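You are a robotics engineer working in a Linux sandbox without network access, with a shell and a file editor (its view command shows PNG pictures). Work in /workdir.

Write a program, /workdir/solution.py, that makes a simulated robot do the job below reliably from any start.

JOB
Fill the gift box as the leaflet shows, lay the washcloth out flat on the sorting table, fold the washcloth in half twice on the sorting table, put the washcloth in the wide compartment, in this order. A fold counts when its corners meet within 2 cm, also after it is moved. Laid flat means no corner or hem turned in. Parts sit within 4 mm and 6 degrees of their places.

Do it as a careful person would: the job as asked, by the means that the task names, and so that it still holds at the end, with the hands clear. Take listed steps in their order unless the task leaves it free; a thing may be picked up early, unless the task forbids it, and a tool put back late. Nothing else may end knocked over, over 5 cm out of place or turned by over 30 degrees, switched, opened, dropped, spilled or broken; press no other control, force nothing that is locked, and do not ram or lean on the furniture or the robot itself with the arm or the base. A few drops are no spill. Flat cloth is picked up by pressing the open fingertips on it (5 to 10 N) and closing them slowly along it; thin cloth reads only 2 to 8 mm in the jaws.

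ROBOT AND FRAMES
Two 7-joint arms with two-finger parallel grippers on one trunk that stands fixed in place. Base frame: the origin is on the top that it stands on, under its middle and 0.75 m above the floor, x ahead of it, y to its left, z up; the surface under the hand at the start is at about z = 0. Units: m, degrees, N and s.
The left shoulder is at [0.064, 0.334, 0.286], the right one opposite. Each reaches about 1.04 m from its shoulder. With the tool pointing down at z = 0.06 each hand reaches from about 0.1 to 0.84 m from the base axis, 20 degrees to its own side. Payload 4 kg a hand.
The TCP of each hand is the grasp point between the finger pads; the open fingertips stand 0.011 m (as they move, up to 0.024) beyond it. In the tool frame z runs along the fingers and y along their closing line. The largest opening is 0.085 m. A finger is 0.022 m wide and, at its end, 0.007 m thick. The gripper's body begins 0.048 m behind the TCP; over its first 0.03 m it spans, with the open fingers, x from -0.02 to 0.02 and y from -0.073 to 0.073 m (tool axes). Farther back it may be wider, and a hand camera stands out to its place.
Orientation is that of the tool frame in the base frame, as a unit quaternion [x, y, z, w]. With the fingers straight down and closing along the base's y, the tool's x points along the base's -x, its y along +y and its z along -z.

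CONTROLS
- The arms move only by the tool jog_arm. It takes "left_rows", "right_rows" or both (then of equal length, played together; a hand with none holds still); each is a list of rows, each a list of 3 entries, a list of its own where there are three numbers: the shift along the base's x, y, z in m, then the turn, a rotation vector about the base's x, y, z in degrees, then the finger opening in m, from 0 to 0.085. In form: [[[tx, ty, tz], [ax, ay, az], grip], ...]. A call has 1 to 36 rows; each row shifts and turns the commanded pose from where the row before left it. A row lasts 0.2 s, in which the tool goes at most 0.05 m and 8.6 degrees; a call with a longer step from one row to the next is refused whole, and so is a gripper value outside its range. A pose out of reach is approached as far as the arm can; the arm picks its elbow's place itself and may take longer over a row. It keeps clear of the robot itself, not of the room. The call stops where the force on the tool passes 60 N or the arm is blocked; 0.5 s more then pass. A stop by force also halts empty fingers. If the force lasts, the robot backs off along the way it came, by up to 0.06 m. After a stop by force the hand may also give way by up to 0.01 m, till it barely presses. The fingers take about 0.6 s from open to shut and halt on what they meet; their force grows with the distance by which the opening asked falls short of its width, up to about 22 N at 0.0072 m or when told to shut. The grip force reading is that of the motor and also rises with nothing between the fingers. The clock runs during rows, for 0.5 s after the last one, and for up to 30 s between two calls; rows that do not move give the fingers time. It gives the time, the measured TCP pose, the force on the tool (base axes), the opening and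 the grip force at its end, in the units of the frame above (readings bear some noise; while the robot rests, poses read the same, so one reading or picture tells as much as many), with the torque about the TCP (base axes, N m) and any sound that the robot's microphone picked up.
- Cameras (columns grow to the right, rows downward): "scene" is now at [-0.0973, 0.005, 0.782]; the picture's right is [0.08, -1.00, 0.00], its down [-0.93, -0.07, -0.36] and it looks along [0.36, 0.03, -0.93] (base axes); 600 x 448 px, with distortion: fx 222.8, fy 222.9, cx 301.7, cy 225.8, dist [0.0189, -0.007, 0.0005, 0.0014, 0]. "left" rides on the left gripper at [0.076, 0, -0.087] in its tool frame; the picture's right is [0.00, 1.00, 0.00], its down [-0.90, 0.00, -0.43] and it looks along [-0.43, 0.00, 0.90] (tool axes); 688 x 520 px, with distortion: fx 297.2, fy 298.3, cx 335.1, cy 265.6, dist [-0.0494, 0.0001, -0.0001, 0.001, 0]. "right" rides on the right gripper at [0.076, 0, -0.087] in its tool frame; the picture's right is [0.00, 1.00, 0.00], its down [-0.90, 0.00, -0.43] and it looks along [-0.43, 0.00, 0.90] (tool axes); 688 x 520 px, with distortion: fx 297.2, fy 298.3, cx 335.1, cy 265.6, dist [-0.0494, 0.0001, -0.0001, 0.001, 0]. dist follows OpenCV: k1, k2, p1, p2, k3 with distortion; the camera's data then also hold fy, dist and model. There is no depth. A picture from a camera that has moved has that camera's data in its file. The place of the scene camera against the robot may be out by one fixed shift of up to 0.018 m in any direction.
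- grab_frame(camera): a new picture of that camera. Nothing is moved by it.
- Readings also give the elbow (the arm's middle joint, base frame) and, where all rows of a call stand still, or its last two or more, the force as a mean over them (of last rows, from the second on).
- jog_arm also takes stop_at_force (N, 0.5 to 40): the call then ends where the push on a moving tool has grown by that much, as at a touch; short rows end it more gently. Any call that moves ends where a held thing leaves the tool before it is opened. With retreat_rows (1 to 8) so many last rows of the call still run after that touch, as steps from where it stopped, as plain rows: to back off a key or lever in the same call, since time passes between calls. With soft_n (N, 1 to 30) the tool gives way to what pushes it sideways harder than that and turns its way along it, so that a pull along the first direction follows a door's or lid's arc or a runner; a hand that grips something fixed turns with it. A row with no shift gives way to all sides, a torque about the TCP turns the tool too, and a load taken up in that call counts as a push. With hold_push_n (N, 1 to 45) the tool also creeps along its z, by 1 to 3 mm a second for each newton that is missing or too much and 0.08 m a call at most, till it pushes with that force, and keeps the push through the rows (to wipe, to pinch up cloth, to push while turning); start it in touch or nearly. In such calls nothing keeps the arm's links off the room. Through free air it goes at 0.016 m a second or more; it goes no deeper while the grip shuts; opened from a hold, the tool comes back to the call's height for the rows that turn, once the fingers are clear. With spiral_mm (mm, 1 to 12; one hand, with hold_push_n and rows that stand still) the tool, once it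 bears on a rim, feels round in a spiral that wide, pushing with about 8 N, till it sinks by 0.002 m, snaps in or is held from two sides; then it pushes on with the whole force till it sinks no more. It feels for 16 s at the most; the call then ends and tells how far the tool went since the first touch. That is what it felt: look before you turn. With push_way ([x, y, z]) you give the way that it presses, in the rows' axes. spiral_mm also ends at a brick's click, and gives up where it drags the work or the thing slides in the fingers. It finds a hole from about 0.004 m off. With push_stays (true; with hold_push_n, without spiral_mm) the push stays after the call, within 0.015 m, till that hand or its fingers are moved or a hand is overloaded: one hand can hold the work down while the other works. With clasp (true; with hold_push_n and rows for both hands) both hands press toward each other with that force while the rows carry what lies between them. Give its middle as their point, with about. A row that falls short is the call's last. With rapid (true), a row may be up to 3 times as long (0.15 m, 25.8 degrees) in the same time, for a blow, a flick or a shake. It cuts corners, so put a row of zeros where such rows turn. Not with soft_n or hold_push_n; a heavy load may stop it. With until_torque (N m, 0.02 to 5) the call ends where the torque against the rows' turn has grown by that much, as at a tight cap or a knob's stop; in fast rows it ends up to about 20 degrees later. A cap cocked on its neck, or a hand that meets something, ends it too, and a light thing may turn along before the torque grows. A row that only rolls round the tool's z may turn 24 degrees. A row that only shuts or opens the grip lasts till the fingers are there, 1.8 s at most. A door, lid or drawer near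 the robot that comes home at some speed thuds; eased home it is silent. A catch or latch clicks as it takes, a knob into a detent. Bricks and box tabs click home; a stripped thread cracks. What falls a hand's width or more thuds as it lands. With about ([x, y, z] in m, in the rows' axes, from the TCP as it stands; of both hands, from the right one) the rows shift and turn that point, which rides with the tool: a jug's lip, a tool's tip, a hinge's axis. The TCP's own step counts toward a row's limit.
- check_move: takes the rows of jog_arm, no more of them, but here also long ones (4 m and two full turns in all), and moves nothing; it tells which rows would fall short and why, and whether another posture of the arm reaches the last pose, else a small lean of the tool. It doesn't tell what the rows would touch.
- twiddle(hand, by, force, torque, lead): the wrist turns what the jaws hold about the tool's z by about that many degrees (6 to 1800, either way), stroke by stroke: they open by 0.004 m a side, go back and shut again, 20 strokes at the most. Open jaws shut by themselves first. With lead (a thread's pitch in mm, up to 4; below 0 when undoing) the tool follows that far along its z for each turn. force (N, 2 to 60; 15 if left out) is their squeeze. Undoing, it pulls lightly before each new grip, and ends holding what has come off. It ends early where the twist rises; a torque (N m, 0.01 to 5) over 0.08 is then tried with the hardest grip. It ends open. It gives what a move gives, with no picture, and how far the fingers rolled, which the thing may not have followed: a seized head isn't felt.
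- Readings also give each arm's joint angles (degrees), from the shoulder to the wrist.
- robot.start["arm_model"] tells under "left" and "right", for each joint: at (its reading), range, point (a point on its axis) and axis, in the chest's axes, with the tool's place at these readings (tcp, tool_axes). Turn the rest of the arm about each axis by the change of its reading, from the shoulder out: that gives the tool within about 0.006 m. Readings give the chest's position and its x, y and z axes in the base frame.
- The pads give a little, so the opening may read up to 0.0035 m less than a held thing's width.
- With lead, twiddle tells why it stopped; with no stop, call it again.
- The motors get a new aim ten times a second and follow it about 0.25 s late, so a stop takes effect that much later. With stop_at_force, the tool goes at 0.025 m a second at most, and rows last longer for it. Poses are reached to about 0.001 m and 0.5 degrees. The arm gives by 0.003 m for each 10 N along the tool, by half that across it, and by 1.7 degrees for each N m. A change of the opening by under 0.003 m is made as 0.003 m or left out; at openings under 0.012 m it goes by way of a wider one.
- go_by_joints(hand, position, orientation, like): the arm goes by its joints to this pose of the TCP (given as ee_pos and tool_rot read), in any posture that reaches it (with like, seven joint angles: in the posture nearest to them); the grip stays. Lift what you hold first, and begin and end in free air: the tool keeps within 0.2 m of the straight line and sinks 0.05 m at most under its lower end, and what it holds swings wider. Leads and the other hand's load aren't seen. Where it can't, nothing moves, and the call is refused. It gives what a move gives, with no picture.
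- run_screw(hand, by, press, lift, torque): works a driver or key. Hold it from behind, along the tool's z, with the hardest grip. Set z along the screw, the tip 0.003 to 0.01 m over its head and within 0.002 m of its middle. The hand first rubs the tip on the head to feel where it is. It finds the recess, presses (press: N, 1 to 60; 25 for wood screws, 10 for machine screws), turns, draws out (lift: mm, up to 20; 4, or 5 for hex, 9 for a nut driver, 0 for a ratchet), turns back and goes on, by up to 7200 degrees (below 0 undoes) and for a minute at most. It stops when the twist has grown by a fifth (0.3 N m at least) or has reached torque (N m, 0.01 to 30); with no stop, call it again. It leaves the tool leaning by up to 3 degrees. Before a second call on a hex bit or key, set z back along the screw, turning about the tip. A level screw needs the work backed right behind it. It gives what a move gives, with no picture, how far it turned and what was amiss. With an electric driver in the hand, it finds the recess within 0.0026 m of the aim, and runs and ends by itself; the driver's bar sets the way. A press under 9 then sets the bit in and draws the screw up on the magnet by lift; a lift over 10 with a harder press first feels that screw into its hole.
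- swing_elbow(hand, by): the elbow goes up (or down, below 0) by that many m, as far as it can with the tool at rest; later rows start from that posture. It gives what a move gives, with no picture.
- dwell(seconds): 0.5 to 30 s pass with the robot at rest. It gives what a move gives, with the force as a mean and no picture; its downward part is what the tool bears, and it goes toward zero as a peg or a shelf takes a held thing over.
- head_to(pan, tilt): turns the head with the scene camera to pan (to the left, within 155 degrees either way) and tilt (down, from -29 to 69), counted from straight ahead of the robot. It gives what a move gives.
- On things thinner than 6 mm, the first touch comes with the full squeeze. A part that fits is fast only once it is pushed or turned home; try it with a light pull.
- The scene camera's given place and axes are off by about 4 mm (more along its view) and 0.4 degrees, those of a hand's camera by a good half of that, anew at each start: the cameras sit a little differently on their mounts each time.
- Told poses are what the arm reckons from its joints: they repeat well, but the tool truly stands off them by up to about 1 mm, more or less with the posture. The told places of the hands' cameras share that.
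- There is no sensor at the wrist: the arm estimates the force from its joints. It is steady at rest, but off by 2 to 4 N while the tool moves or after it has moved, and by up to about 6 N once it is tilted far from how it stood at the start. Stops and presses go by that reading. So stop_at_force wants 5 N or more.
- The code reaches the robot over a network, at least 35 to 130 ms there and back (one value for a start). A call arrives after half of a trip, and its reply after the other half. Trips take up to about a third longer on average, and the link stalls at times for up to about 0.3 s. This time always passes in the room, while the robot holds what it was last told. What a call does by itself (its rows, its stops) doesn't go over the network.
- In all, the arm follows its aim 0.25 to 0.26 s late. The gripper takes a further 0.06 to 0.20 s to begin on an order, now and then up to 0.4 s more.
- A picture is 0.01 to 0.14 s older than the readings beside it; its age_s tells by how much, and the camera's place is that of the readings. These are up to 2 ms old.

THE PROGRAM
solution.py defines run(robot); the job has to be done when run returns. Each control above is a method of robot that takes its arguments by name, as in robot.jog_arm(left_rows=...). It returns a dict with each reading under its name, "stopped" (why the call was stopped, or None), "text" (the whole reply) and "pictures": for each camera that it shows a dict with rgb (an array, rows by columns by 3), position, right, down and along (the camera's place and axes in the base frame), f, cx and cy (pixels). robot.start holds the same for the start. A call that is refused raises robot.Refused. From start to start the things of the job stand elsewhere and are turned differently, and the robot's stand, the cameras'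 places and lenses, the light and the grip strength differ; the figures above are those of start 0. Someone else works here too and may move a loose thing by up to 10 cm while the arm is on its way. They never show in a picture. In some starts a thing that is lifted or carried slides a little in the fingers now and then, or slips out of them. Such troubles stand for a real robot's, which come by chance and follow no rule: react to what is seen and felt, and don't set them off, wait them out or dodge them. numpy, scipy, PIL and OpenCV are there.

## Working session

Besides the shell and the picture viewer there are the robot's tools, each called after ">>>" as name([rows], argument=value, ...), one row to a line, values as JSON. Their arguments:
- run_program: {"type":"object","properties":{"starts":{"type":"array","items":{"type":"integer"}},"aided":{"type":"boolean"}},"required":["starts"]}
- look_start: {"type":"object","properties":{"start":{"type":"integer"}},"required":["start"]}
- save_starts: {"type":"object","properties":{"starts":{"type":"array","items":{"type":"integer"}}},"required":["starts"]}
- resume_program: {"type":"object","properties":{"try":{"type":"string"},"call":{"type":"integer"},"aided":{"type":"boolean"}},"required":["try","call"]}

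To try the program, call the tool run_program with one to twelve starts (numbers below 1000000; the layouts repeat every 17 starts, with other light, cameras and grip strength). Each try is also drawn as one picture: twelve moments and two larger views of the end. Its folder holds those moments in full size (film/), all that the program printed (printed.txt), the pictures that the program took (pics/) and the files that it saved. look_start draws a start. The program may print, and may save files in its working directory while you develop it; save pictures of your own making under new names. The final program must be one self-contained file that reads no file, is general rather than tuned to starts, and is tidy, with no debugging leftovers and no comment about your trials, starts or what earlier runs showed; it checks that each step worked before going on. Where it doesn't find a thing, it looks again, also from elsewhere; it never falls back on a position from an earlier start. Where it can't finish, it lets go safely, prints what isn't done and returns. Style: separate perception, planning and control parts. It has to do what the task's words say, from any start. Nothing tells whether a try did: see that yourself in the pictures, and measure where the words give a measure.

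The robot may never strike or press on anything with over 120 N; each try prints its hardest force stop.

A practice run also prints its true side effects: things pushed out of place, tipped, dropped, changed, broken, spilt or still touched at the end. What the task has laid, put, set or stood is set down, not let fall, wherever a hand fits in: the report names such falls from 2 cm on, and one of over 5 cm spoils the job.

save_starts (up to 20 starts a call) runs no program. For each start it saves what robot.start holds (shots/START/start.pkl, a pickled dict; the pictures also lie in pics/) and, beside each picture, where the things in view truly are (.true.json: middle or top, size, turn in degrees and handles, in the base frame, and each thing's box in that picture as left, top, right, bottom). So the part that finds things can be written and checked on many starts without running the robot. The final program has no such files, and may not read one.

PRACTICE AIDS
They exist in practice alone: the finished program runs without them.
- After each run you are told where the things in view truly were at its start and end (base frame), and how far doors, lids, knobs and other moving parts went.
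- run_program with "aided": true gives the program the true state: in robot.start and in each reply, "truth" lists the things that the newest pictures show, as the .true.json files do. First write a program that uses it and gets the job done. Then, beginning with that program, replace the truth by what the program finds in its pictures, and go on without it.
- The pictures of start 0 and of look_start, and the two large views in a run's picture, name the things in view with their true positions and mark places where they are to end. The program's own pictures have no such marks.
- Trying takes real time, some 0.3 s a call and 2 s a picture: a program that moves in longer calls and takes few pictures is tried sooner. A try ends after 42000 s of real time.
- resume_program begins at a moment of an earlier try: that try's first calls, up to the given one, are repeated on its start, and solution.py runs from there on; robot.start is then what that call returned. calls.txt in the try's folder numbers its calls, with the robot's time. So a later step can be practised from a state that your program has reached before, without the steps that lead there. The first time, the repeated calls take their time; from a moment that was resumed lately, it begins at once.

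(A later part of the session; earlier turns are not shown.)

>>> run_program(starts=[271,272,273,274,275,276,277,278,279,280,281,282], aided=false)

```text
start 271: the program ran to its end; ended at 698 s after 394 calls; force stops 0; side effects: none; picture: runs/166_start271/film.png
truly, at the start (base frame, m): long strip middle [0.566, -0.481, 0.028], turned -45.0 degrees; short strip middle [0.495, -0.551, 0.028], turned -45.0 degrees; short strip middle [0.531, -0.516, 0.028], turned -45.0 degrees; pink jar middle [0.453, -0.597, 0.04], turned -7.0 degrees; yellow jar middle [0.442, -0.737, 0.04], turned -15.0 degrees; green jar middle [0.4, -0.544, 0.04], turned -32.0 degrees; purple jar middle [0.333, -0.623, 0.04], turned -76.0 degrees; orange jar middle [0.54, -0.656, 0.04], turned 41.0 degrees; blue jar middle [0.386, -0.677, 0.04], turned 130.0 degrees; washcloth middle [0.128, -0.146, 0.021], its own corners [[0.155, -0.189, 0.003], [0.143, -0.074, 0.003], [0.061, -0.136, 0.031], [0.096, -0.255, 0.003]], 29% lying open; sorting table top [0.362, -0.189, 0.0], turned -45.0 degrees; wide compartment top [0.365, -0.381, 0.01], turned -45.0 degrees; gift leaflet middle [0.407, -0.04, 0.133], turned -58.0 degrees; gift board middle [0.407, -0.498, 0.01], turned -45.0 degrees; gift box middle [0.328, -0.419, 0.031], turned -45.0 degrees; teal t-shirt middle [0.607, -0.788, 0.037], its own corners (two of the hem, then the upper outer ends) [[0.662, -0.845, 0.002], [0.603, -0.801, 0.001], [0.638, -0.688, 0.001], [0.586, -0.885, 0.001]], the middle of its top edge [0.557, -0.72, 0.005], 19% lying open
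truly, at the end (base frame, m): long strip middle [0.267, -0.481, 0.03], turned -45.0 degrees; short strip middle [0.247, -0.46, 0.03], turned -137.0 degrees; short strip middle [0.288, -0.502, 0.03], turned -135.0 degrees; pink jar middle [0.246, -0.422, 0.043], turned -8.0 degrees; yellow jar middle [0.288, -0.461, 0.043], turned -15.0 degrees; green jar middle [0.327, -0.502, 0.043], turned -33.0 degrees; purple jar middle [0.208, -0.459, 0.043], turned -77.0 degrees; orange jar middle [0.247, -0.501, 0.043], turned 40.0 degrees; washcloth middle [0.363, -0.355, 0.022], its own corners [[0.367, -0.264, 0.027], [0.359, -0.277, 0.037], [0.362, -0.269, 0.013], [0.364, -0.267, 0.02]], 26% lying open; sorting table top [0.362, -0.189, 0.0], turned -45.0 degrees; wide compartment top [0.367, -0.381, 0.01], turned -45.0 degrees; gift box middle [0.33, -0.419, 0.031], turned -45.0 degrees; gift board middle [0.407, -0.498, 0.01], turned -45.0 degrees; gift leaflet middle [0.414, -0.035, 0.133], turned -58.0 degrees
truly, parts that move: right drawer of the table slides from 0 (shut) to 310 (open) mm: 0 at the start, 0 to 0 on the way, 0 at the end
Done: the box is filled and the folded washcloth lies in its wide compartment.

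start 272: the program ran to its end; ended at 311 s after 143 calls; force stops 0; side effects: none; picture: runs/166_start272/film.png
truly, at the start (base frame, m): long strip middle [0.566, -0.481, 0.028], turned -45.0 degrees; short strip middle [0.495, -0.552, 0.028], turned -45.0 degrees; short strip middle [0.53, -0.516, 0.028], turned -45.0 degrees; pink jar middle [0.453, -0.598, 0.04], turned -7.0 degrees; yellow jar middle [0.417, -0.744, 0.037], turned 25.0 degrees; green jar middle [0.4, -0.544, 0.04], turned -32.0 degrees; purple jar middle [0.346, -0.598, 0.04], turned -107.0 degrees; orange jar middle [0.539, -0.68, 0.037], turned 95.0 degrees; blue jar middle [0.4, -0.651, 0.04], turned -82.0 degrees; washcloth middle [0.089, -0.157, 0.021], its own corners [[0.121, -0.195, 0.003], [0.082, -0.085, 0.005], [0.023, -0.172, 0.03], [0.092, -0.267, 0.003]], 28% lying open; sorting table top [0.362, -0.189, 0.0], turned -45.0 degrees; wide compartment top [0.365, -0.381, 0.01], turned -45.0 degrees; gift leaflet middle [0.389, -0.051, 0.133], turned -35.0 degrees; gift box middle [0.327, -0.419, 0.031], turned -45.0 degrees; gift board middle [0.407, -0.499, 0.01], turned -45.0 degrees
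truly, at the end (base frame, m): long strip middle [0.553, -0.498, 0.016], turned -45.0 degrees; short strip middle [0.495, -0.552, 0.028], turned -45.0 degrees; short strip middle [0.53, -0.516, 0.028], turned -45.0 degrees; pink jar middle [0.453, -0.598, 0.04], turned -8.0 degrees; yellow jar middle [0.417, -0.744, 0.037], turned 25.0 degrees; green jar middle [0.4, -0.544, 0.04], turned -33.0 degrees; purple jar middle [0.346, -0.598, 0.04], turned -108.0 degrees; orange jar middle [0.539, -0.68, 0.037], turned 95.0 degrees; blue jar middle [0.399, -0.651, 0.04], turned -83.0 degrees; washcloth middle [0.089, -0.157, 0.021], its own corners [[0.121, -0.195, 0.003], [0.082, -0.085, 0.005], [0.023, -0.172, 0.03], [0.092, -0.267, 0.003]], 28% lying open; sorting table top [0.362, -0.189, 0.0], turned -45.0 degrees; wide compartment top [0.365, -0.382, 0.01], turned -45.0 degrees; gift board middle [0.407, -0.499, 0.01], turned -45.0 degrees; gift box middle [0.327, -0.419, 0.031], turned -45.0 degrees; teal t-shirt middle [0.606, -0.788, 0.037], its own corners (two of the hem, then the upper outer ends) [[0.662, -0.845, 0.002], [0.602, -0.801, 0.001], [0.638, -0.688, 0.001], [0.586, -0.885, 0.001]], the middle of its top edge [0.556, -0.72, 0.005], 19% lying open; gift leaflet middle [0.389, -0.051, 0.133], turned -35.0 degrees
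The long strip needs another try: stopped in row 1 (right hand): the held thing left the tool; the commanded pose is now the measured one
The long strip needs another try: the long strip is not in sight
The long strip needs another try: the long strip is not in sight
The long strip needs another try: the long strip is not in sight
The long strip needs another try: the long strip is not in sight
The long strip needs another try: the long strip is not in sight
Not done: fill the gift box; lay the washcloth flat, fold it twice and put it in the box (the long strip is not in the box).

start 273: the program ran to its end; ended at 339 s after 164 calls; force stops 0; side effects: none; picture: runs/166_start273/film.png
truly, at the start (base frame, m): long strip middle [0.566, -0.481, 0.028], turned -45.0 degrees; short strip middle [0.495, -0.551, 0.028], turned -45.0 degrees; short strip middle [0.531, -0.516, 0.028], turned -45.0 degrees; pink jar middle [0.453, -0.597, 0.04], turned -7.0 degrees; yellow jar middle [0.435, -0.718, 0.04], turned 44.0 degrees; green jar middle [0.4, -0.544, 0.04], turned -32.0 degrees; purple jar middle [0.347, -0.598, 0.04], turned -107.0 degrees; orange jar middle [0.539, -0.65, 0.04], turned -29.0 degrees; blue jar middle [0.4, -0.651, 0.04], turned -82.0 degrees; washcloth middle [0.146, -0.147, 0.02], its own corners [[0.178, -0.186, 0.003], [0.157, -0.073, 0.005], [0.041, -0.063, 0.007], [0.15, -0.263, 0.003]], 34% lying open; sorting table top [0.362, -0.189, 0.0], turned -45.0 degrees; wide compartment top [0.365, -0.381, 0.01], turned -45.0 degrees; gift leaflet middle [0.466, -0.08, 0.133], turned -48.0 degrees; gift box middle [0.328, -0.419, 0.031], turned -45.0 degrees; gift board middle [0.407, -0.498, 0.01], turned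 -45.0 degrees
truly, at the end (base frame, m): long strip middle [0.269, -0.478, 0.024], turned -24.0 degrees; short strip middle [0.495, -0.551, 0.028], turned -45.0 degrees; short strip middle [0.531, -0.516, 0.028], turned -45.0 degrees; pink jar middle [0.458, -0.649, 0.04], turned -8.0 degrees; yellow jar middle [0.435, -0.718, 0.04], turned 44.0 degrees; green jar middle [0.4, -0.544, 0.04], turned -32.0 degrees; purple jar middle [0.347, -0.598, 0.04], turned -107.0 degrees; orange jar middle [0.539, -0.65, 0.04], turned -29.0 degrees; blue jar middle [0.4, -0.651, 0.04], turned -82.0 degrees; washcloth middle [0.146, -0.147, 0.02], its own corners [[0.178, -0.186, 0.003], [0.157, -0.073, 0.005], [0.041, -0.063, 0.007], [0.15, -0.263, 0.003]], 34% lying open; sorting table top [0.362, -0.189, 0.0], turned -45.0 degrees; wide compartment top [0.365, -0.381, 0.01], turned -45.0 degrees; gift board middle [0.407, -0.498, 0.01], turned -45.0 degrees; teal t-shirt middle [0.607, -0.788, 0.037], its own corners (two of the hem, then the upper outer ends) [[0.662, -0.845, 0.002], [0.603, -0.801, 0.001], [0.638, -0.688, 0.001], [0.586, -0.885, 0.001]], the middle of its top edge [0.557, -0.72, 0.005], 19% lying open; gift box middle [0.328, -0.419, 0.031], turned -45.0 degrees; gift leaflet middle [0.466, -0.08, 0.133], turned -48.0 degrees
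The long strip needs another try: stopped in row 4 (right hand): the held thing left the tool; the commanded pose is now the measured one
The long strip needs another try: the long strip is not in sight
The long strip needs another try: the long strip is not in sight
The long strip needs another try: the long strip is not in sight
The long strip needs another try: the long strip is not in sight
The long strip needs another try: the long strip is not in sight
Not done: fill the gift box; lay the washcloth flat, fold it twice and put it in the box (the long strip is not in the box).

start 274: the program ran to its end; ended at 1288 s after 702 calls; force stops 0; side effects: none; picture: runs/166_start274/film.png
truly, at the start (base frame, m): long strip middle [0.53, -0.516, 0.028], turned -45.0 degrees; short strip middle [0.46, -0.587, 0.028], turned -45.0 degrees; short strip middle [0.495, -0.552, 0.028], turned -45.0 degrees; pink jar middle [0.418, -0.633, 0.04], turned -7.0 degrees; yellow jar middle [0.42, -0.769, 0.04], turned -88.0 degrees; green jar middle [0.365, -0.58, 0.04], turned -32.0 degrees; purple jar middle [0.311, -0.634, 0.04], turned -107.0 degrees; orange jar middle [0.475, -0.717, 0.04], turned 19.0 degrees; blue jar middle [0.364, -0.687, 0.04], turned -82.0 degrees; washcloth middle [0.06, -0.143, 0.022], its own corners [[0.095, -0.177, 0.003], [0.057, -0.065, 0.007], [0.008, -0.168, 0.035], [0.061, -0.25, 0.003]], 28% lying open; sorting table top [0.327, -0.225, 0.0], turned -45.0 degrees; wide compartment top [0.33, -0.417, 0.01], turned -45.0 degrees; gift leaflet middle [0.392, -0.066, 0.133], turned -60.0 degrees; gift board middle [0.371, -0.534, 0.01], turned -45.0 degrees; gift box middle [0.292, -0.455, 0.031], turned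 -45.0 degrees
truly, at the end (base frame, m): pink jar middle [0.208, -0.457, 0.043], turned -8.0 degrees; washcloth middle [0.324, -0.39, 0.022], its own corners [[0.331, -0.301, 0.02], [0.319, -0.312, 0.039], [0.322, -0.309, 0.013], [0.33, -0.303, 0.015]], 26% lying open; sorting table top [0.327, -0.225, 0.0], turned -45.0 degrees; wide compartment top [0.331, -0.418, 0.01], turned -45.0 degrees; gift box middle [0.292, -0.456, 0.031], turned -45.0 degrees; gift board middle [0.371, -0.534, 0.01], turned -45.0 degrees; gift leaflet middle [0.418, -0.046, 0.133], turned -56.0 degrees
truly, parts that move: right drawer of the table slides from 0 (shut) to 310 (open) mm: 0 at the start, 0 to 0 on the way, 0 at the end
The green jar needs another try: it is not in the fingers
Flattening starts over: the fingers did not catch the cloth
Folding starts over: an inner corner has curled back
Flattening starts over: no side corner landed in the open
Folding starts over: stopped in row 5 (right hand): the held thing left the tool; the commanded pose is now the measured one
Done: the box is filled and the folded washcloth lies in its wide compartment.

start 275: the program ran to its end; ended at 954 s after 512 calls; force stops 0; side effects: none; picture: runs/166_start275/film.png
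truly, at the start (base frame, m): long strip middle [0.495, -0.481, 0.028], turned -45.0 degrees; short strip middle [0.424, -0.552, 0.028], turned -45.0 degrees; short strip middle [0.46, -0.516, 0.028], turned -45.0 degrees; pink jar middle [0.383, -0.598, 0.04], turned -7.0 degrees; yellow jar middle [0.367, -0.757, 0.038], turned -60.0 degrees; green jar middle [0.33, -0.544, 0.04], turned -32.0 degrees; purple jar middle [0.276, -0.598, 0.04], turned -107.0 degrees; orange jar middle [0.436, -0.651, 0.04], turned 18.0 degrees; blue jar middle [0.329, -0.651, 0.04], turned -82.0 degrees; washcloth middle [-0.035, -0.178, 0.021], its own corners [[0.001, -0.212, 0.003], [-0.044, -0.108, 0.005], [-0.097, -0.195, 0.03], [-0.029, -0.287, 0.003]], 28% lying open; sorting table top [0.292, -0.189, 0.0], turned -45.0 degrees; wide compartment top [0.295, -0.381, 0.01], turned -45.0 degrees; gift leaflet middle [0.433, -0.083, 0.133], turned -54.0 degrees; teal t-shirt middle [0.536, -0.788, 0.037], its own corners (two of the hem, then the upper outer ends) [[0.591, -0.845, 0.002], [0.532, -0.801, 0.001], [0.567, -0.688, 0.001], [0.515, -0.885, 0.001]], the middle of its top edge [0.486, -0.72, 0.005], 19% lying open; gift board middle [0.336, -0.499, 0.01], turned -45.0 degrees; gift box middle [0.257, -0.419, 0.031], turned -45.0 degrees
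truly, at the end (base frame, m): long strip middle [0.196, -0.481, 0.03], turned -45.0 degrees; pink jar middle [0.174, -0.422, 0.043], turned -8.0 degrees; yellow jar middle [0.215, -0.463, 0.043], turned 16.0 degrees; green jar middle [0.256, -0.504, 0.043], turned -48.0 degrees; blue jar middle [0.219, -0.543, 0.043], turned -84.0 degrees; washcloth middle [0.29, -0.355, 0.022], its own corners [[0.286, -0.274, 0.029], [0.295, -0.269, 0.013], [0.299, -0.268, 0.018], [0.296, -0.265, 0.024]], 27% lying open; sorting table top [0.292, -0.189, 0.0], turned -45.0 degrees; wide compartment top [0.296, -0.382, 0.01], turned -45.0 degrees; gift box middle [0.258, -0.42, 0.031], turned -45.0 degrees; gift board middle [0.336, -0.498, 0.01], turned -45.0 degrees; gift leaflet middle [0.443, -0.077, 0.133], turned -54.0 degrees
truly, parts that move: right drawer of the table slides from 0 (shut) to 310 (open) mm: 0 at the start, 0 to 0 on the way, 0 at the end
Folding starts over: the corners do not meet
Done: the box is filled and the folded washcloth lies in its wide compartment.

start 276: the program ran to its end; ended at 1667 s after 889 calls; force stops 0; side effects: none; picture: runs/166_start276/film.png
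truly, at the start (base frame, m): long strip middle [0.495, -0.481, 0.028], turned -45.0 degrees; short strip middle [0.424, -0.551, 0.028], turned -45.0 degrees; short strip middle [0.46, -0.516, 0.028], turned -45.0 degrees; pink jar middle [0.383, -0.597, 0.04], turned -7.0 degrees; yellow jar middle [0.382, -0.704, 0.04], turned -57.0 degrees; green jar middle [0.33, -0.544, 0.04], turned -32.0 degrees; purple jar middle [0.255, -0.609, 0.04], turned -39.0 degrees; orange jar middle [0.436, -0.65, 0.04], turned 18.0 degrees; blue jar middle [0.329, -0.651, 0.04], turned -82.0 degrees; washcloth middle [0.009, -0.158, 0.021], its own corners [[0.045, -0.189, 0.003], [-0.006, -0.085, 0.007], [-0.056, -0.184, 0.033], [0.035, -0.26, 0.003]], 28% lying open; sorting table top [0.292, -0.189, 0.0], turned -45.0 degrees; wide compartment top [0.295, -0.381, 0.01], turned -45.0 degrees; gift leaflet middle [0.394, -0.052, 0.133], turned -59.0 degrees; gift board middle [0.336, -0.498, 0.01], turned -45.0 degrees; gift box middle [0.257, -0.419, 0.031], turned -45.0 degrees
truly, at the end (base frame, m): pink jar middle [0.175, -0.423, 0.043], turned -9.0 degrees; yellow jar middle [0.214, -0.463, 0.043], turned -58.0 degrees; washcloth middle [0.29, -0.353, 0.024], its own corners [[0.292, -0.269, 0.03], [0.29, -0.27, 0.024], [0.289, -0.271, 0.018], [0.286, -0.274, 0.013]], 24% lying open; sorting table top [0.292, -0.189, 0.0], turned -45.0 degrees; wide compartment top [0.294, -0.383, 0.01], turned -45.0 degrees; gift box middle [0.257, -0.421, 0.031], turned -45.0 degrees; gift board middle [0.335, -0.5, 0.01], turned -45.0 degrees; gift leaflet middle [0.416, -0.036, 0.133], turned -57.0 degrees
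The short strip needs another try: it catches on the rim
The green jar needs another try: it is not in the fingers
Flattening starts over: the cloth slipped out of the fingers
Flattening starts over: no corner came free
Flattening starts over: the cloth slipped out of the fingers
Flattening starts over: the hands do not hold the ends of one hem
Flattening starts over: no corner came free
Flattening starts over: stopped in row 11 (left hand): the held thing left the tool; the commanded pose is now the measured one
Flattening starts over: no corner of the cloth is in sight
Folding starts over: the folds have come apart
Done: the box is filled and the folded washcloth lies in its wide compartment.

start 277: the program ran to its end; ended at 1210 s after 672 calls; force stops 0; side effects: none; picture: runs/166_start277/film.png
truly, at the start (base frame, m): long strip middle [0.566, -0.481, 0.028], turned -45.0 degrees; short strip middle [0.495, -0.552, 0.028], turned -45.0 degrees; short strip middle [0.53, -0.516, 0.028], turned -45.0 degrees; pink jar middle [0.453, -0.598, 0.04], turned -7.0 degrees; yellow jar middle [0.438, -0.725, 0.04], turned 116.0 degrees; green jar middle [0.4, -0.544, 0.04], turned -32.0 degrees; purple jar middle [0.346, -0.598, 0.04], turned -107.0 degrees; orange jar middle [0.506, -0.651, 0.04], turned 18.0 degrees; blue jar middle [0.4, -0.651, 0.04], turned -82.0 degrees; washcloth middle [0.15, -0.116, 0.02], its own corners [[0.182, -0.159, 0.003], [0.171, -0.043, 0.003], [0.082, -0.111, 0.027], [0.125, -0.224, 0.003]], 32% lying open; sorting table top [0.362, -0.189, 0.0], turned -45.0 degrees; wide compartment top [0.365, -0.381, 0.01], turned -45.0 degrees; gift leaflet middle [0.398, -0.02, 0.133], turned -28.0 degrees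; gift box middle [0.327, -0.419, 0.031], turned -45.0 degrees
truly, at the end (base frame, m): long strip middle [0.267, -0.481, 0.03], turned -45.0 degrees; short strip middle [0.246, -0.461, 0.03], turned -135.0 degrees; short strip middle [0.288, -0.502, 0.03], turned -134.0 degrees; pink jar middle [0.245, -0.422, 0.043], turned -8.0 degrees; yellow jar middle [0.287, -0.464, 0.043], turned 116.0 degrees; green jar middle [0.327, -0.504, 0.043], turned -33.0 degrees; purple jar middle [0.208, -0.46, 0.043], turned -108.0 degrees; orange jar middle [0.249, -0.502, 0.043], turned 16.0 degrees; blue jar middle [0.289, -0.543, 0.043], turned -79.0 degrees; washcloth middle [0.362, -0.354, 0.023], its own corners [[0.366, -0.266, 0.014], [0.368, -0.275, 0.013], [0.358, -0.273, 0.036], [0.364, -0.266, 0.02]], 25% lying open; sorting table top [0.362, -0.189, 0.0], turned -45.0 degrees; wide compartment top [0.367, -0.382, 0.01], turned -45.0 degrees; gift box middle [0.329, -0.42, 0.031], turned -45.0 degrees; gift board middle [0.407, -0.499, 0.01], turned -45.0 degrees; gift leaflet middle [0.41, -0.005, 0.133], turned -31.0 degrees
Flattening starts over: no side corner landed in the open
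Folding starts over: an inner corner has curled back
Flattening starts over: the fingers did not catch the cloth
Flattening starts over: stopped in row 1 (left hand): the held thing left the tool; the commanded pose is now the measured one
Done: the box is filled and the folded washcloth lies in its wide compartment.

start 278: the program ran to its end; ended at 599 s after 355 calls; force stops 0; side effects: none; picture: runs/166_start278/film.png
truly, at the start (base frame, m): long strip middle [0.566, -0.481, 0.028], turned -45.0 degrees; short strip middle [0.495, -0.551, 0.028], turned -45.0 degrees; short strip middle [0.531, -0.516, 0.028], turned -45.0 degrees; pink jar middle [0.453, -0.597, 0.04], turned -7.0 degrees; yellow jar middle [0.468, -0.716, 0.04], turned 130.0 degrees; green jar middle [0.4, -0.544, 0.04], turned -32.0 degrees; purple jar middle [0.347, -0.598, 0.04], turned -107.0 degrees; orange jar middle [0.507, -0.65, 0.04], turned 18.0 degrees; blue jar middle [0.4, -0.651, 0.04], turned -82.0 degrees; washcloth middle [0.132, -0.18, 0.022], its own corners [[0.159, -0.218, 0.003], [0.134, -0.101, 0.007], [0.063, -0.196, 0.032], [0.135, -0.285, 0.003]], 27% lying open; sorting table top [0.362, -0.189, 0.0], turned -45.0 degrees; wide compartment top [0.365, -0.381, 0.01], turned -45.0 degrees; gift leaflet middle [0.423, -0.079, 0.133], turned -38.0 degrees; gift box middle [0.328, -0.419, 0.031], turned -45.0 degrees
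truly, at the end (base frame, m): long strip middle [0.265, -0.481, 0.03], turned -45.0 degrees; short strip middle [0.245, -0.461, 0.03], turned -134.0 degrees; short strip middle [0.286, -0.502, 0.03], turned -135.0 degrees; pink jar middle [0.243, -0.422, 0.043], turned -8.0 degrees; yellow jar middle [0.285, -0.464, 0.043], turned 129.0 degrees; green jar middle [0.325, -0.504, 0.043], turned -32.0 degrees; purple jar middle [0.207, -0.46, 0.043], turned -108.0 degrees; orange jar middle [0.245, -0.5, 0.043], turned 17.0 degrees; blue jar middle [0.289, -0.543, 0.043], turned -80.0 degrees; washcloth middle [0.36, -0.354, 0.022], its own corners [[0.36, -0.267, 0.017], [0.359, -0.27, 0.012], [0.356, -0.275, 0.039], [0.361, -0.266, 0.022]], 25% lying open; sorting table top [0.362, -0.189, 0.0], turned -45.0 degrees; wide compartment top [0.364, -0.382, 0.01], turned -45.0 degrees; gift box middle [0.327, -0.42, 0.031], turned -45.0 degrees; gift board middle [0.406, -0.499, 0.01], turned -45.0 degrees; gift leaflet middle [0.442, -0.061, 0.133], turned -42.0 degrees
Done: the box is filled and the folded washcloth lies in its wide compartment.

start 279: the program ran to its end; ended at 708 s after 404 calls; force stops 0; side effects: none; picture: runs/166_start279/film.png
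truly, at the start (base frame, m): long strip middle [0.566, -0.481, 0.028], turned -45.0 degrees; short strip middle [0.495, -0.551, 0.028], turned -45.0 degrees; short strip middle [0.531, -0.516, 0.028], turned -45.0 degrees; pink jar middle [0.453, -0.597, 0.04], turned -7.0 degrees; yellow jar middle [0.448, -0.744, 0.04], turned 92.0 degrees; green jar middle [0.4, -0.544, 0.04], turned -32.0 degrees; purple jar middle [0.347, -0.598, 0.04], turned -107.0 degrees; orange jar middle [0.52, -0.681, 0.04], turned 13.0 degrees; blue jar middle [0.4, -0.651, 0.04], turned -82.0 degrees; washcloth middle [0.102, -0.163, 0.021], its own corners [[0.138, -0.197, 0.003], [0.088, -0.089, 0.007], [0.032, -0.189, 0.031], [0.129, -0.264, 0.003]], 28% lying open; sorting table top [0.362, -0.189, 0.0], turned -45.0 degrees; wide compartment top [0.365, -0.381, 0.01], turned -45.0 degrees; gift leaflet middle [0.497, -0.071, 0.133], turned -33.0 degrees; gift box middle [0.328, -0.419, 0.031], turned -45.0 degrees; gift board middle [0.407, -0.498, 0.01], turned -45.0 degrees
truly, at the end (base frame, m): long strip middle [0.265, -0.482, 0.03], turned -45.0 degrees; short strip middle [0.245, -0.461, 0.03], turned -134.0 degrees; pink jar middle [0.243, -0.422, 0.043], turned -8.0 degrees; yellow jar middle [0.286, -0.463, 0.043], turned 89.0 degrees; purple jar middle [0.207, -0.462, 0.043], turned -108.0 degrees; washcloth middle [0.359, -0.357, 0.022], its own corners [[0.363, -0.269, 0.018], [0.363, -0.268, 0.013], [0.356, -0.274, 0.029], [0.365, -0.266, 0.023]], 26% lying open; sorting table top [0.362, -0.189, 0.0], turned -45.0 degrees; wide compartment top [0.365, -0.383, 0.01], turned -45.0 degrees; gift box middle [0.327, -0.421, 0.031], turned -45.0 degrees; gift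 board middle [0.407, -0.499, 0.01], turned -45.0 degrees; gift leaflet middle [0.497, -0.071, 0.133], turned -33.0 degrees
truly, parts that move: right drawer of the table slides from 0 (shut) to 310 (open) mm: 0 at the start, 0 to 0 on the way, 0 at the end
Done: the box is filled and the folded washcloth lies in its wide compartment.

start 280: the program ran to its end; ended at 588 s after 336 calls; force stops 0; side effects: none; picture: runs/166_start280/film.png
truly, at the start (base frame, m): long strip middle [0.566, -0.481, 0.028], turned -45.0 degrees; short strip middle [0.495, -0.552, 0.028], turned -45.0 degrees; short strip middle [0.53, -0.516, 0.028], turned -45.0 degrees; pink jar middle [0.453, -0.598, 0.04], turned -7.0 degrees; yellow jar middle [0.453, -0.704, 0.04], turned -57.0 degrees; green jar middle [0.4, -0.544, 0.04], turned -32.0 degrees; purple jar middle [0.346, -0.598, 0.04], turned -107.0 degrees; orange jar middle [0.506, -0.651, 0.04], turned 18.0 degrees; blue jar middle [0.4, -0.651, 0.04], turned -82.0 degrees; washcloth middle [0.035, -0.143, 0.021], its own corners [[0.072, -0.173, 0.003], [0.021, -0.069, 0.006], [-0.032, -0.168, 0.031], [0.06, -0.244, 0.003]], 29% lying open; sorting table top [0.362, -0.189, 0.0], turned -45.0 degrees; wide compartment top [0.365, -0.381, 0.01], turned -45.0 degrees; gift leaflet middle [0.406, -0.056, 0.133], turned -34.0 degrees; gift board middle [0.407, -0.499, 0.01], turned -45.0 degrees; gift box middle [0.327, -0.419, 0.031], turned -45.0 degrees; teal t-shirt middle [0.606, -0.788, 0.037], its own corners (two of the hem, then the upper outer ends) [[0.662, -0.845, 0.002], [0.602, -0.801, 0.001], [0.638, -0.688, 0.001], [0.586, -0.885, 0.001]], the middle of its top edge [0.556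, -0.72, 0.005], 19% lying open
truly, at the end (base frame, m): long strip middle [0.266, -0.482, 0.03], turned -45.0 degrees; short strip middle [0.246, -0.461, 0.03], turned -135.0 degrees; short strip middle [0.287, -0.503, 0.03], turned -135.0 degrees; pink jar middle [0.243, -0.422, 0.043], turned -8.0 degrees; yellow jar middle [0.284, -0.463, 0.043], turned -58.0 degrees; green jar middle [0.325, -0.504, 0.043], turned -32.0 degrees; purple jar middle [0.206, -0.46, 0.043], turned -108.0 degrees; orange jar middle [0.247, -0.502, 0.043], turned 15.0 degrees; blue jar middle [0.287, -0.543, 0.043], turned -82.0 degrees; washcloth middle [0.362, -0.353, 0.022], its own corners [[0.367, -0.268, 0.018], [0.355, -0.275, 0.012], [0.359, -0.272, 0.034], [0.364, -0.267, 0.024]], 25% lying open; sorting table top [0.362, -0.189, 0.0], turned -45.0 degrees; wide compartment top [0.366, -0.383, 0.01], turned -45.0 degrees; gift box middle [0.328, -0.42, 0.031], turned -45.0 degrees; gift board middle [0.406, -0.499, 0.01], turned -45.0 degrees; gift leaflet middle [0.426, -0.036, 0.133], turned -39.0 degrees
Done: the box is filled and the folded washcloth lies in its wide compartment.

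start 281: the program ran to its end; ended at 646 s after 364 calls; force stops 0; side effects: none; picture: runs/166_start281/film.png
truly, at the start (base frame, m): long strip middle [0.566, -0.481, 0.028], turned -45.0 degrees; short strip middle [0.495, -0.551, 0.028], turned -45.0 degrees; short strip middle [0.531, -0.516, 0.028], turned -45.0 degrees; pink jar middle [0.453, -0.597, 0.04], turned -7.0 degrees; yellow jar middle [0.484, -0.734, 0.038], turned 150.0 degrees; green jar middle [0.4, -0.544, 0.04], turned -32.0 degrees; purple jar middle [0.347, -0.598, 0.04], turned -107.0 degrees; orange jar middle [0.507, -0.65, 0.04], turned 18.0 degrees; blue jar middle [0.4, -0.651, 0.04], turned -82.0 degrees; washcloth middle [0.15, -0.12, 0.019], its own corners [[0.178, -0.162, 0.003], [0.169, -0.047, 0.003], [0.058, -0.013, 0.023], [0.115, -0.224, 0.003]], 36% lying open; sorting table top [0.362, -0.189, 0.0], turned -45.0 degrees; wide compartment top [0.365, -0.381, 0.01], turned -45.0 degrees; gift leaflet middle [0.383, -0.046, 0.133], turned -49.0 degrees; gift box middle [0.328, -0.419, 0.031], turned -45.0 degrees; gift board middle [0.407, -0.498, 0.01], turned -45.0 degrees
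truly, at the end (base frame, m): long strip middle [0.265, -0.483, 0.03], turned -45.0 degrees; short strip middle [0.245, -0.462, 0.03], turned -136.0 degrees; short strip middle [0.286, -0.503, 0.03], turned -134.0 degrees; pink jar middle [0.243, -0.423, 0.043], turned -8.0 degrees; yellow jar middle [0.284, -0.465, 0.043], turned 167.0 degrees; green jar middle [0.323, -0.505, 0.043], turned -33.0 degrees; purple jar middle [0.207, -0.462, 0.043], turned -108.0 degrees; orange jar middle [0.248, -0.502, 0.043], turned 15.0 degrees; washcloth middle [0.359, -0.358, 0.023], its own corners [[0.353, -0.279, 0.013], [0.348, -0.282, 0.022], [0.363, -0.269, 0.027], [0.356, -0.276, 0.035]], 25% lying open; sorting table top [0.362, -0.189, 0.0], turned -45.0 degrees; wide compartment top [0.365, -0.383, 0.01], turned -45.0 degrees; gift box middle [0.328, -0.421, 0.031], turned -45.0 degrees; gift board middle [0.407, -0.499, 0.01], turned -45.0 degrees; gift leaflet middle [0.404, -0.028, 0.133], turned -48.0 degrees
Done: the box is filled and the folded washcloth lies in its wide compartment.

start 282: the program ran to its end; ended at 218 s after 134 calls; force stops 0; side effects: none; picture: runs/166_start282/film.png
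truly, at the start (base frame, m): long strip middle [0.566, -0.481, 0.028], turned -45.0 degrees; short strip middle [0.495, -0.552, 0.028], turned -45.0 degrees; short strip middle [0.53, -0.516, 0.028], turned -45.0 degrees; pink jar middle [0.453, -0.598, 0.04], turned -7.0 degrees; yellow jar middle [0.43, -0.751, 0.037], turned -131.0 degrees; green jar middle [0.401, -0.532, 0.04], turned 62.0 degrees; purple jar middle [0.346, -0.598, 0.04], turned -107.0 degrees; orange jar middle [0.525, -0.646, 0.04], turned -172.0 degrees; blue jar middle [0.4, -0.651, 0.04], turned -82.0 degrees; washcloth middle [0.131, -0.104, 0.022], its own corners [[0.163, -0.136, 0.003], [0.133, -0.027, 0.007], [0.06, -0.112, 0.032], [0.133, -0.212, 0.003]], 28% lying open; sorting table top [0.362, -0.189, 0.0], turned -45.0 degrees; wide compartment top [0.365, -0.381, 0.01], turned -45.0 degrees; gift leaflet middle [0.436, -0.08, 0.133], turned -58.0 degrees; gift box middle [0.327, -0.419, 0.031], turned -45.0 degrees; gift board middle [0.407, -0.499, 0.01], turned -45.0 degrees
truly, at the end (base frame, m): long strip middle [0.265, -0.481, 0.03], turned -45.0 degrees; short strip middle [0.245, -0.46, 0.03], turned -135.0 degrees; short strip middle [0.285, -0.501, 0.03], turned -135.0 degrees; pink jar middle [0.504, -0.548, 0.029], turned -66.0 degrees; yellow jar middle [0.43, -0.751, 0.037], turned -131.0 degrees; green jar middle [0.401, -0.532, 0.04], turned 62.0 degrees; purple jar middle [0.346, -0.598, 0.04], turned -108.0 degrees; orange jar middle [0.525, -0.646, 0.04], turned -172.0 degrees; blue jar middle [0.399, -0.651, 0.04], turned -83.0 degrees; washcloth middle [0.131, -0.104, 0.022], its own corners [[0.163, -0.136, 0.003], [0.133, -0.027, 0.007], [0.06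, -0.112, 0.032], [0.133, -0.212, 0.003]], 28% lying open; sorting table top [0.362, -0.189, 0.0], turned -45.0 degrees; wide compartment top [0.365, -0.381, 0.01], turned -45.0 degrees; gift board middle [0.407, -0.499, 0.01], turned -45.0 degrees; gift box middle [0.327, -0.419, 0.031], turned -45.0 degrees; teal t-shirt middle [0.606, -0.788, 0.037], its own corners (two of the hem, then the upper outer ends) [[0.662, -0.845, 0.002], [0.602, -0.801, 0.001], [0.638, -0.688, 0.001], [0.586, -0.885, 0.001]], the middle of its top edge [0.556, -0.72, 0.005], 19% lying open; gift leaflet middle [0.436, -0.08, 0.133], turned -58.0 degrees
The pink jar needs another try: stopped in row 3 (right hand): the held thing left the tool; the commanded pose is now the measured one
The pink jar needs another try: it has fallen over where the hand does not get at it
The pink jar needs another try: it has fallen over where the hand does not get at it
The pink jar needs another try: it has fallen over where the hand does not get at it
The pink jar needs another try: it has fallen over where the hand does not get at it
The pink jar needs another try: it has fallen over where the hand does not get at it
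Not done: fill the gift box; lay the washcloth flat, fold it twice and put it in the box (the pink jar is not in the box).
```

```bash
cd /workdir; cat tmp/m.py; for s in 272 273 282; do ls runs/166_start$s/pics | tr '\n' ' '; echo; done; cat src/a_head.py; cat src/k_box_plan.py
```

```text
import cv2,sys,numpy as np
d=sys.argv[1]; ims=[]
for n in sys.argv[2:]:
    import glob
    f=glob.glob('%s/pics/%03d_*.png'%(d,int(n)))[0]; im=cv2.resize(cv2.imread(f),(688,520)); cv2.putText(im,n,(5,20),0,0.7,(0,255,255),2); ims.append(im)
while len(ims)%2: ims.append(ims[0]*0)
cv2.imwrite('tmp/a.png',np.vstack([np.hstack(ims[k:k+2]) for k in range(0,len(ims),2)]))
000_left.json 000_left.png 000_right.json 000_right.png 000_scene.json 000_scene.png 006_left.json 006_left.png 010_right.json 010_right.png 012_right.json 012_right.png 015_right.json 015_right.png 017_right.json 017_right.png 020_right.json 020_right.png 022_left.json 022_left.png 025_left.json 025_left.png 029_right.json 029_right.png 031_right.json 031_right.png 044_right.json 044_right.png 046_right.json 046_right.png 049_right.json 049_right.png 051_right.json 051_right.png 054_right.json 054_right.png 057_right.json 057_right.png 059_right.json 059_right.png 062_right.json 062_right.png 064_right.json 064_right.png 067_right.json 067_right.png 071_right.json 071_right.png 073_right.json 073_right.png 076_right.json 076_right.png 078_right.json 078_right.png 080_right.json 080_right.png 083_right.json 083_right.png 085_right.json 085_right.png 088_right.json 088_right.png 090_right.json 090_right.png 093_right.json 093_right.png 095_right.json 095_right.png 098_right.json 098_right.png 101_right.json 101_right.png 104_right.json 104_right.png 106_right.json 106_right.png 108_right.json 108_right.png 111_right.json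 111_right.png 113_right.json 113_right.png 115_right.json 115_right.png 118_right.json 118_right.png 120_right.json 120_right.png 122_right.json 122_right.png 126_right.json 126_right.png 128_right.json 128_right.png 131_right.json 131_right.png 133_right.json 133_right.png 135_right.json 135_right.png 138_right.json 138_right.png 140_right.json 140_right.png 142_right.json 142_right.png 145_right.json 145_right.png 147_right.json 147_right.png 150_right.json 150_right.png 153_right.json 153_right.png 155_right.json 155_right.png 157_right.json 157_right.png 159_right.json 159_right.png 162_right.json 162_right.png 164_right.json 164_right.png 166_right.json 166_right.png 169_right.json 169_right.png 171_right.json 171_right.png 
000_left.json 000_left.png 000_right.json 000_right.png 000_scene.json 000_scene.png 006_left.json 006_left.png 010_right.json 010_right.png 012_right.json 012_right.png 015_right.json 015_right.png 017_right.json 017_right.png 020_right.json 020_right.png 022_left.json 022_left.png 025_left.json 025_left.png 029_right.json 029_right.png 031_right.json 031_right.png 040_right.json 040_right.png 051_right.json 051_right.png 053_right.json 053_right.png 056_right.json 056_right.png 058_right.json 058_right.png 061_right.json 061_right.png 064_right.json 064_right.png 066_right.json 066_right.png 069_right.json 069_right.png 071_right.json 071_right.png 074_right.json 074_right.png 076_right.json 076_right.png 079_right.json 079_right.png 083_right.json 083_right.png 085_right.json 085_right.png 088_right.json 088_right.png 090_right.json 090_right.png 092_right.json 092_right.png 095_right.json 095_right.png 097_right.json 097_right.png 099_right.json 099_right.png 102_right.json 102_right.png 104_right.json 104_right.png 106_right.json 106_right.png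 109_right.json 109_right.png 112_right.json 112_right.png 115_right.json 115_right.png 117_right.json 117_right.png 119_right.json 119_right.png 122_right.json 122_right.png 124_right.json 124_right.png 126_right.json 126_right.png 129_right.json 129_right.png 131_right.json 131_right.png 133_right.json 133_right.png 136_right.json 136_right.png 138_right.json 138_right.png 142_right.json 142_right.png 144_right.json 144_right.png 146_right.json 146_right.png 148_right.json 148_right.png 151_right.json 151_right.png 153_right.json 153_right.png 155_right.json 155_right.png 157_right.json 157_right.png 160_right.json 160_right.png 162_right.json 162_right.png 164_right.json 164_right.png 166_right.json 166_right.png 170_right.json 170_right.png 172_right.json 172_right.png 174_right.json 174_right.png 176_right.json 176_right.png 179_right.json 179_right.png 181_right.json 181_right.png 183_right.json 183_right.png 185_right.json 185_right.png 188_right.json 188_right.png 190_right.json 190_right.png 192_right.json 192_right.png 194_right.json 194_right.png 
000_left.json 000_left.png 000_right.json 000_right.png 000_scene.json 000_scene.png 006_left.json 006_left.png 010_right.json 010_right.png 012_right.json 012_right.png 015_right.json 015_right.png 017_right.json 017_right.png 020_right.json 020_right.png 022_left.json 022_left.png 025_left.json 025_left.png 029_right.json 029_right.png 031_right.json 031_right.png 040_right.json 040_right.png 057_right.json 057_right.png 060_right.json 060_right.png 062_right.json 062_right.png 071_right.json 071_right.png 081_right.json 081_right.png 084_right.json 084_right.png 086_right.json 086_right.png 094_right.json 094_right.png 105_right.json 105_right.png 107_right.json 107_right.png 110_right.json 110_right.png 112_right.json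 112_right.png 122_right.json 122_right.png 125_right.json 125_right.png 127_right.json 127_right.png 130_right.json 130_right.png 133_right.json 133_right.png 135_right.json 135_right.png 138_right.json 138_right.png 140_right.json 140_right.png 143_right.json 143_right.png 146_right.json 146_right.png 148_right.json 148_right.png 150_right.json 150_right.png 154_right.json 154_right.png 156_right.json 156_right.png 158_right.json 158_right.png 
"""Fill the gift box as its leaflet shows, then flatten, fold and pack the washcloth.

Parts: geometry, control (Arms), perception (views, box, parts, leaflet, cloth), planning
(Room and the plan_* functions) and the job itself. Units are metres, degrees and newtons.
"""
import copy
import itertools
import math
from contextlib import suppress
from dataclasses import dataclass, replace
from functools import cached_property, lru_cache

import cv2
import numpy as np
from scipy import ndimage
from scipy.optimize import least_squares
from scipy.spatial.transform import Rotation

HANDS = ("left", "right")
OTHER = {"left": "right", "right": "left"}

# The robot's own build.
SHOULDER = {"left": np.array([0.06, 0.33, 0.286]), "right": np.array([0.06, -0.33, 0.286])}
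UPPER_ARM, FOREARM, WRIST_TO_TCP = 0.4208, 0.3143, 0.3095
POST_RADIUS = 0.046
WIDE_OPEN = 0.085
CAMERA_OFFSET, CAMERA_HEIGHT = 0.076, 0.087

# The things of the job.
BOX_HALF = np.array([0.089, 0.1425])
BOX_FLOOR, BOX_RIM, BOX_WALL = 0.010, 0.056, 0.003
DIVIDER, WIDE_MIDDLE, NARROW_MIDDLE = -0.034, 0.0535, -0.0875
BOARD_TOP = 0.006
LONG_STRIP, SHORT_STRIP, STRIP_HEIGHT, STRIP_THICKNESS = 0.170, 0.102, 0.04, 0.003
HOLDER_FLOOR, SLOT_OFFSET, SLOT_PLAY = 0.008, 0.029, 0.0015
JAR_RADIUS, JAR_HEIGHT, LID_RADIUS = 0.0225, 0.067, 0.0185
LEAFLET_HALF_WIDTH, LEAFLET_DEPTH, LEAFLET_RIDGE, LEAFLET_HEIGHT = 0.21, 0.193, 0.157, 0.265
CLOTH_SIDE = 0.264


class Failed(Exception):
    """A step did not work out; the text says which."""


# ======================================================================================
# Planning: the parts of the gift box
# ======================================================================================

CARRY_HEIGHT = 0.094
ASKEW = 18

# Shifts along and across the hand's plane that are tried in turn where a part does not go in.
STRIP_OFFSETS = ((0, 0), (0, 0.001), (0, -0.001))
JAR_OFFSETS = ((0, 0), (0.004, 0), (-0.004, 0), (0, 0.003), (0, -0.003))


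@dataclass
class Part:
    """A strip (with a length) or a jar (with a colour), and its place in the box's frame."""
    name: str
    place: tuple
    length: float = 0.0
    colour: str = ""

    @property
    def height(self):
        return JAR_HEIGHT if self.colour else STRIP_HEIGHT

    @property
    def width(self):
        return 2 * LID_RADIUS if self.colour else STRIP_THICKNESS

    def goal(self, box):
        """The frame on its top when it is in its place."""
        u, v, turn = self.place
        return Frame(box.at(u, v, BOX_FLOOR + self.height), box.yaw + turn)


def plan_parts(rows):
    """The parts in the order of the leaflet; `rows` are the colours that it shows."""
    inner = BOX_HALF - BOX_WALL
    u, v = (inner[0] + SLOT_OFFSET) / 2, (inner[1] + NARROW_MIDDLE) / 2 + 0.0007
    return ([Part("long strip", (0, NARROW_MIDDLE, 0), LONG_STRIP)]
            + [Part("short strip", (side * SLOT_OFFSET, NARROW_MIDDLE, 90), SHORT_STRIP)
               for side in (-1, 1)]
            + [Part(colour + " jar", (column * u, NARROW_MIDDLE + side * v, 0), colour=colour)
               for row, side in zip(rows, (1, -1)) for colour, column in zip(row, (-1, 0, 1))])


def spare_place(box):
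    """The frame on the lid of a jar that waits in the wide compartment."""
    return Frame(box.at(0, WIDE_MIDDLE, BOX_FLOOR + JAR_HEIGHT), box.yaw)


@dataclass
class Grasp:
    """The right hand on a part: fingertips `along` its u and `depth` under its top, leant along u.

    The fingers come onto the part `wide` open.
    """
    along: float
    depth: float
    lean: float
    width: float
    wide: float = WIDE_OPEN

    def pose(self, frame, opening=0.0):
        local = Pose.from_tip((self.along, 0, -self.depth), 0.0, unit(0) * self.lean, self.width)
        return wound("right", Pose.from_rotation(frame.to_base(local.p), frame.axes.T @ local.rot,
                                                 0.0, opening))

    def as_taken(self, frame, pose):
        """The grasp that a hand at `pose` has on the part at `frame`."""
        tip, way = frame.to_local(pose.opened(self.width).tip), frame.axes @ pose.rot[:, 2]
        return replace(self, along=tip[0], depth=-tip[2], lean=math.degrees(math.atan2(way[0], -way[2])))

    @property
    def loose(self):
        """The opening with which the fingers let go of the part."""
        return max(0.013, self.width + 0.005)


def grasp_room(room, grasp, frame, opening):
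    """Room around the hand on its way down onto `frame`; negative where it does not reach."""
    poses = [grasp.pose(frame, opening).raised(by) for by in (0, 0.03, 0.09)]
    if not all(in_reach("right", pose) for pose in poses):
        return -1.0
    return room.clearance(*poses, inside=True)


def plan_grasp(room, part, seen, goal):
    """A grasp that fits at both ends, with the part's frames there turned to suit it."""
    turns = range(0, 360, 15 if part.colour else 180)
    alongs = (0.0,) if part.length != SHORT_STRIP else (-0.032, -0.026, -0.02, 0.02, 0.026, 0.032)
    options = []
    for lean, along, turn in itertools.product(range(-40, 41, 4), alongs, turns):
        depth = (0.024 if part.length == LONG_STRIP else 0.016) - 0.011 * abs(math.sin(math.radians(lean)))
        grasp, end = Grasp(along, depth, lean, part.width), goal.moved((0, 0, 0), turn)
        clear = grasp_room(room, grasp, end, grasp.loose)
        if clear > 0.001:
            options.append((abs(lean) + 300 * abs(along) - 2500 * min(clear, 0.008), grasp, end))
    options.sort(key=lambda option: option[0])
    openings = (0.01 + 1.2 * part.width, 0.007 + part.width)
    for wide, (_, grasp, end) in itertools.product(openings, options[:60]):
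        grasp = replace(grasp, wide=max(wide, grasp.loose))
        starts = [(min(grasp_room(room, grasp, start, grasp.wide), 0.012), start)
                  for start in (replace(seen, yaw=(end if part.colour else seen).yaw + turn)
                                for turn in turns)]
        starts.sort(key=lambda pair: 1e-5 * abs(grasp.pose(pair[1]).yaw - grasp.pose(end).yaw) - pair[0])
        for clear, start in starts:
            if clear > 0.003 and all_in_reach("right", plan_carry(grasp, part, start, end)):
                print("  grasp", part.name, grasp, "yaws %.0f %.0f" % (grasp.pose(start).yaw, grasp.pose(end).yaw), "room %.4f %.4f" % (clear, grasp_room(room, grasp, end, grasp.loose))) #DBG
                return grasp, start, end
    raise Failed(f"no room to take the {part.name}")


def plan_carry(grasp, part, start, end):
    """Poses that lift the part, turn it upright and bring it over its place."""
    top = CARRY_HEIGHT + part.height
    first, last = grasp.pose(start), grasp.pose(end)
    turn = last.yaw - first.yaw
    over = [grasp.pose(Frame(at_height((1 - share) * start.origin + share * end.origin, top),
                             start.yaw + turned * turn))
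            for share, turned in ((0.0, 0.0), (0.25, 0.5), (0.5, 1.0), (1.0, 1.0))]
    return [first.raised(0.02)] + over


def plan_rest(grasp, end):
    """The pose in which the long strip lies across a corner of the narrow compartment's rim."""
    away = math.copysign(1, end.axes[0] @ (end.origin - SHOULDER["right"]))
    return grasp.pose(end.moved((away * 0.013, -away * 0.035, BOX_RIM - BOX_FLOOR), ASKEW))


def plan_squaring(grasp, part, end):
    """A short strip is held near one end; a tap on the rim raises the other if that has sunk.

    The tap goes as deep as the arm and the pads give before the strip turns in them.
    """
    if part.length != SHORT_STRIP:
        return []
    on_rim = grasp.pose(end.moved((-math.copysign(0.007, grasp.along), 0, BOX_RIM - BOX_FLOOR)))
    return [on_rim.raised(z) for z in (0.016, 0.008, 0.003, 0.0, -0.0018, -0.0018, -0.0018, 0.008)]


def plan_entry(grasp, part, end):
    """Poses that bring the part's foot under the rim, and poses that go on from there.

    A strip has hardly any room at its ends. The long one dips in askew and is turned straight
    above its guides; of a short one, one end is laid against its wall before the other follows.
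    """
    rise = BOX_RIM - BOX_FLOOR
    if part.colour:
        return [grasp.pose(end).raised(rise + 0.004)], []
    if part.length == LONG_STRIP:
        poses = [grasp.pose(end.moved((0, 0, rise + z), turn))
                 for z, turn in ((0.004, ASKEW), (-0.0045, ASKEW), (-0.0045, 0))]
        return poses[:2], poses[2:]
    corner, pitch = np.array([-part.length / 2, 0, -part.height]), -math.degrees(0.008 / part.length)
    marks = [(0.003, 0.004, pitch), (0.003, -0.004, pitch), (-0.0008, -0.004, pitch),
             (-0.0008, -0.004, 0), (0.0, -0.0045, 0)]
    poses = [grasp.pose(end.moved(corner + [along, 0, rise + z], 0, pitch).moved(-corner))
             for along, z, pitch in marks]
    return poses[:2], poses[2:]


def plan_seats(grasp, part, end):
    """The pose in which the part stands, and others to try where it catches on the way down."""
    seats = [grasp.pose(end.moved((along, across, 0)))
             for along, across in (JAR_OFFSETS if part.colour else STRIP_OFFSETS)]
    if part.length == SHORT_STRIP:
        seats.append(replace(grasp, lean=grasp.lean - math.copysign(3, grasp.along)).pose(end))
    return seats


def plan_hold_down(room):
    """The left hand's shut fingers on the floor of the wide compartment, clear of the right hand."""
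    box = room.box
    for size, way in itertools.product(range(20, 51, 5), (-60, -45, -30)):
        pose = Pose.from_tip(box.at(0, 0.035, BOX_FLOOR), box.yaw + 270, unit(box.yaw + way) * size)
        free = room.clearance(pose.raised(0.01), inside=True) > 0
        if free and all_in_reach("left", [pose, pose.raised(0.15)]):
            return pose
    raise Failed("the left hand does not reach the box")


def plan_shove(parts, strip, swing):
    """The middle jar that a swung strip has come near to, and how far along u it pushes it square."""
    side = math.copysign(1, strip.place[0])
    jar = max((part for part in parts if part.colour and not part.place[0]),
              key=lambda part: part.place[1] * side * swing)
    return jar, side * (SLOT_OFFSET - STRIP_THICKNESS / 2 - JAR_RADIUS + SLOT_PLAY)


def plan_rightings(room, lid):
    """Ways to stand up the jar that lies at `lid`: the grasp, the poses and the jar's new frame.

    The hand leans one way to take it and the other way to set it down. Where it cannot lean
    enough, it first lays the jar down across the arm's reach.
    """
    box, spots = room.box, [room.box.at(u, v) for u in (0.22, 0.27, 0.17) for v in (-0.05, -0.1)]
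    spots = [spot for spot in spots if room.distance(spot + UP * 0.04) > 0.06]
    standing = [Frame(spot + UP * (BOARD_TOP + JAR_HEIGHT), yaw)
                for spot in spots for yaw in range(0, 360, 30)]
    lying = [Frame(spot + UP * (BOARD_TOP + JAR_RADIUS), box.yaw + turn, 90 * unit(box.yaw - 90))
             .moved((0, 0, JAR_HEIGHT / 2)) for spot in spots for turn in (90, 270)]
    for (ends, lean), side in itertools.product(
            ((standing, 45), (standing, 55), (standing, 65), (lying, 75), (lying, 90)), (1, -1)):
        grasp = Grasp(side * 0.007, 0.04, side * lean, 2 * JAR_RADIUS, 0.06)
        start = replace(lid, yaw=bearing(lid.lean) + 90 - 90 * side)
        if grasp_room(room, grasp, start, grasp.wide) < 0.001:
            continue
        first = grasp.pose(start)
        for end in sorted(ends, key=lambda end: abs(grasp.pose(end).yaw - first.yaw)):
            last = grasp.pose(end)
            turning = [first.raised(0.11).blend(last.raised(0.11), share) for share in np.linspace(0, 1, 6)]
            if (last.rot[2, 2] < -0.3 and grasp_room(room, grasp, end, grasp.wide) > 0.001
                    and all(in_reach("right", pose) for pose in turning) and room.clearance(*turning) > 0.02):
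                yield grasp, [first, *turning, last.raised(0.006), last], end


def plan_aside(pose, box, side):
    """From above a strip, a step toward the box's middle (1) or away from it (-1) to see its face."""
    across = unit(pose.yaw + 90)
    return pose.shifted(across * math.copysign(0.035, side * across @ (box.origin - pose.p)))


def plan_hover(room, lid, yaws):
    """An open hand above a jar, which its camera then sees at a slant."""
    for yaw in yaws:
        pose = plan_pose(room, "right", lid + UP * 0.075, yaw, grips=(WIDE_OPEN,), most=10)
        if pose:
            return pose
    return plan_view(room, "right", lid, 0.18, yaws)
```

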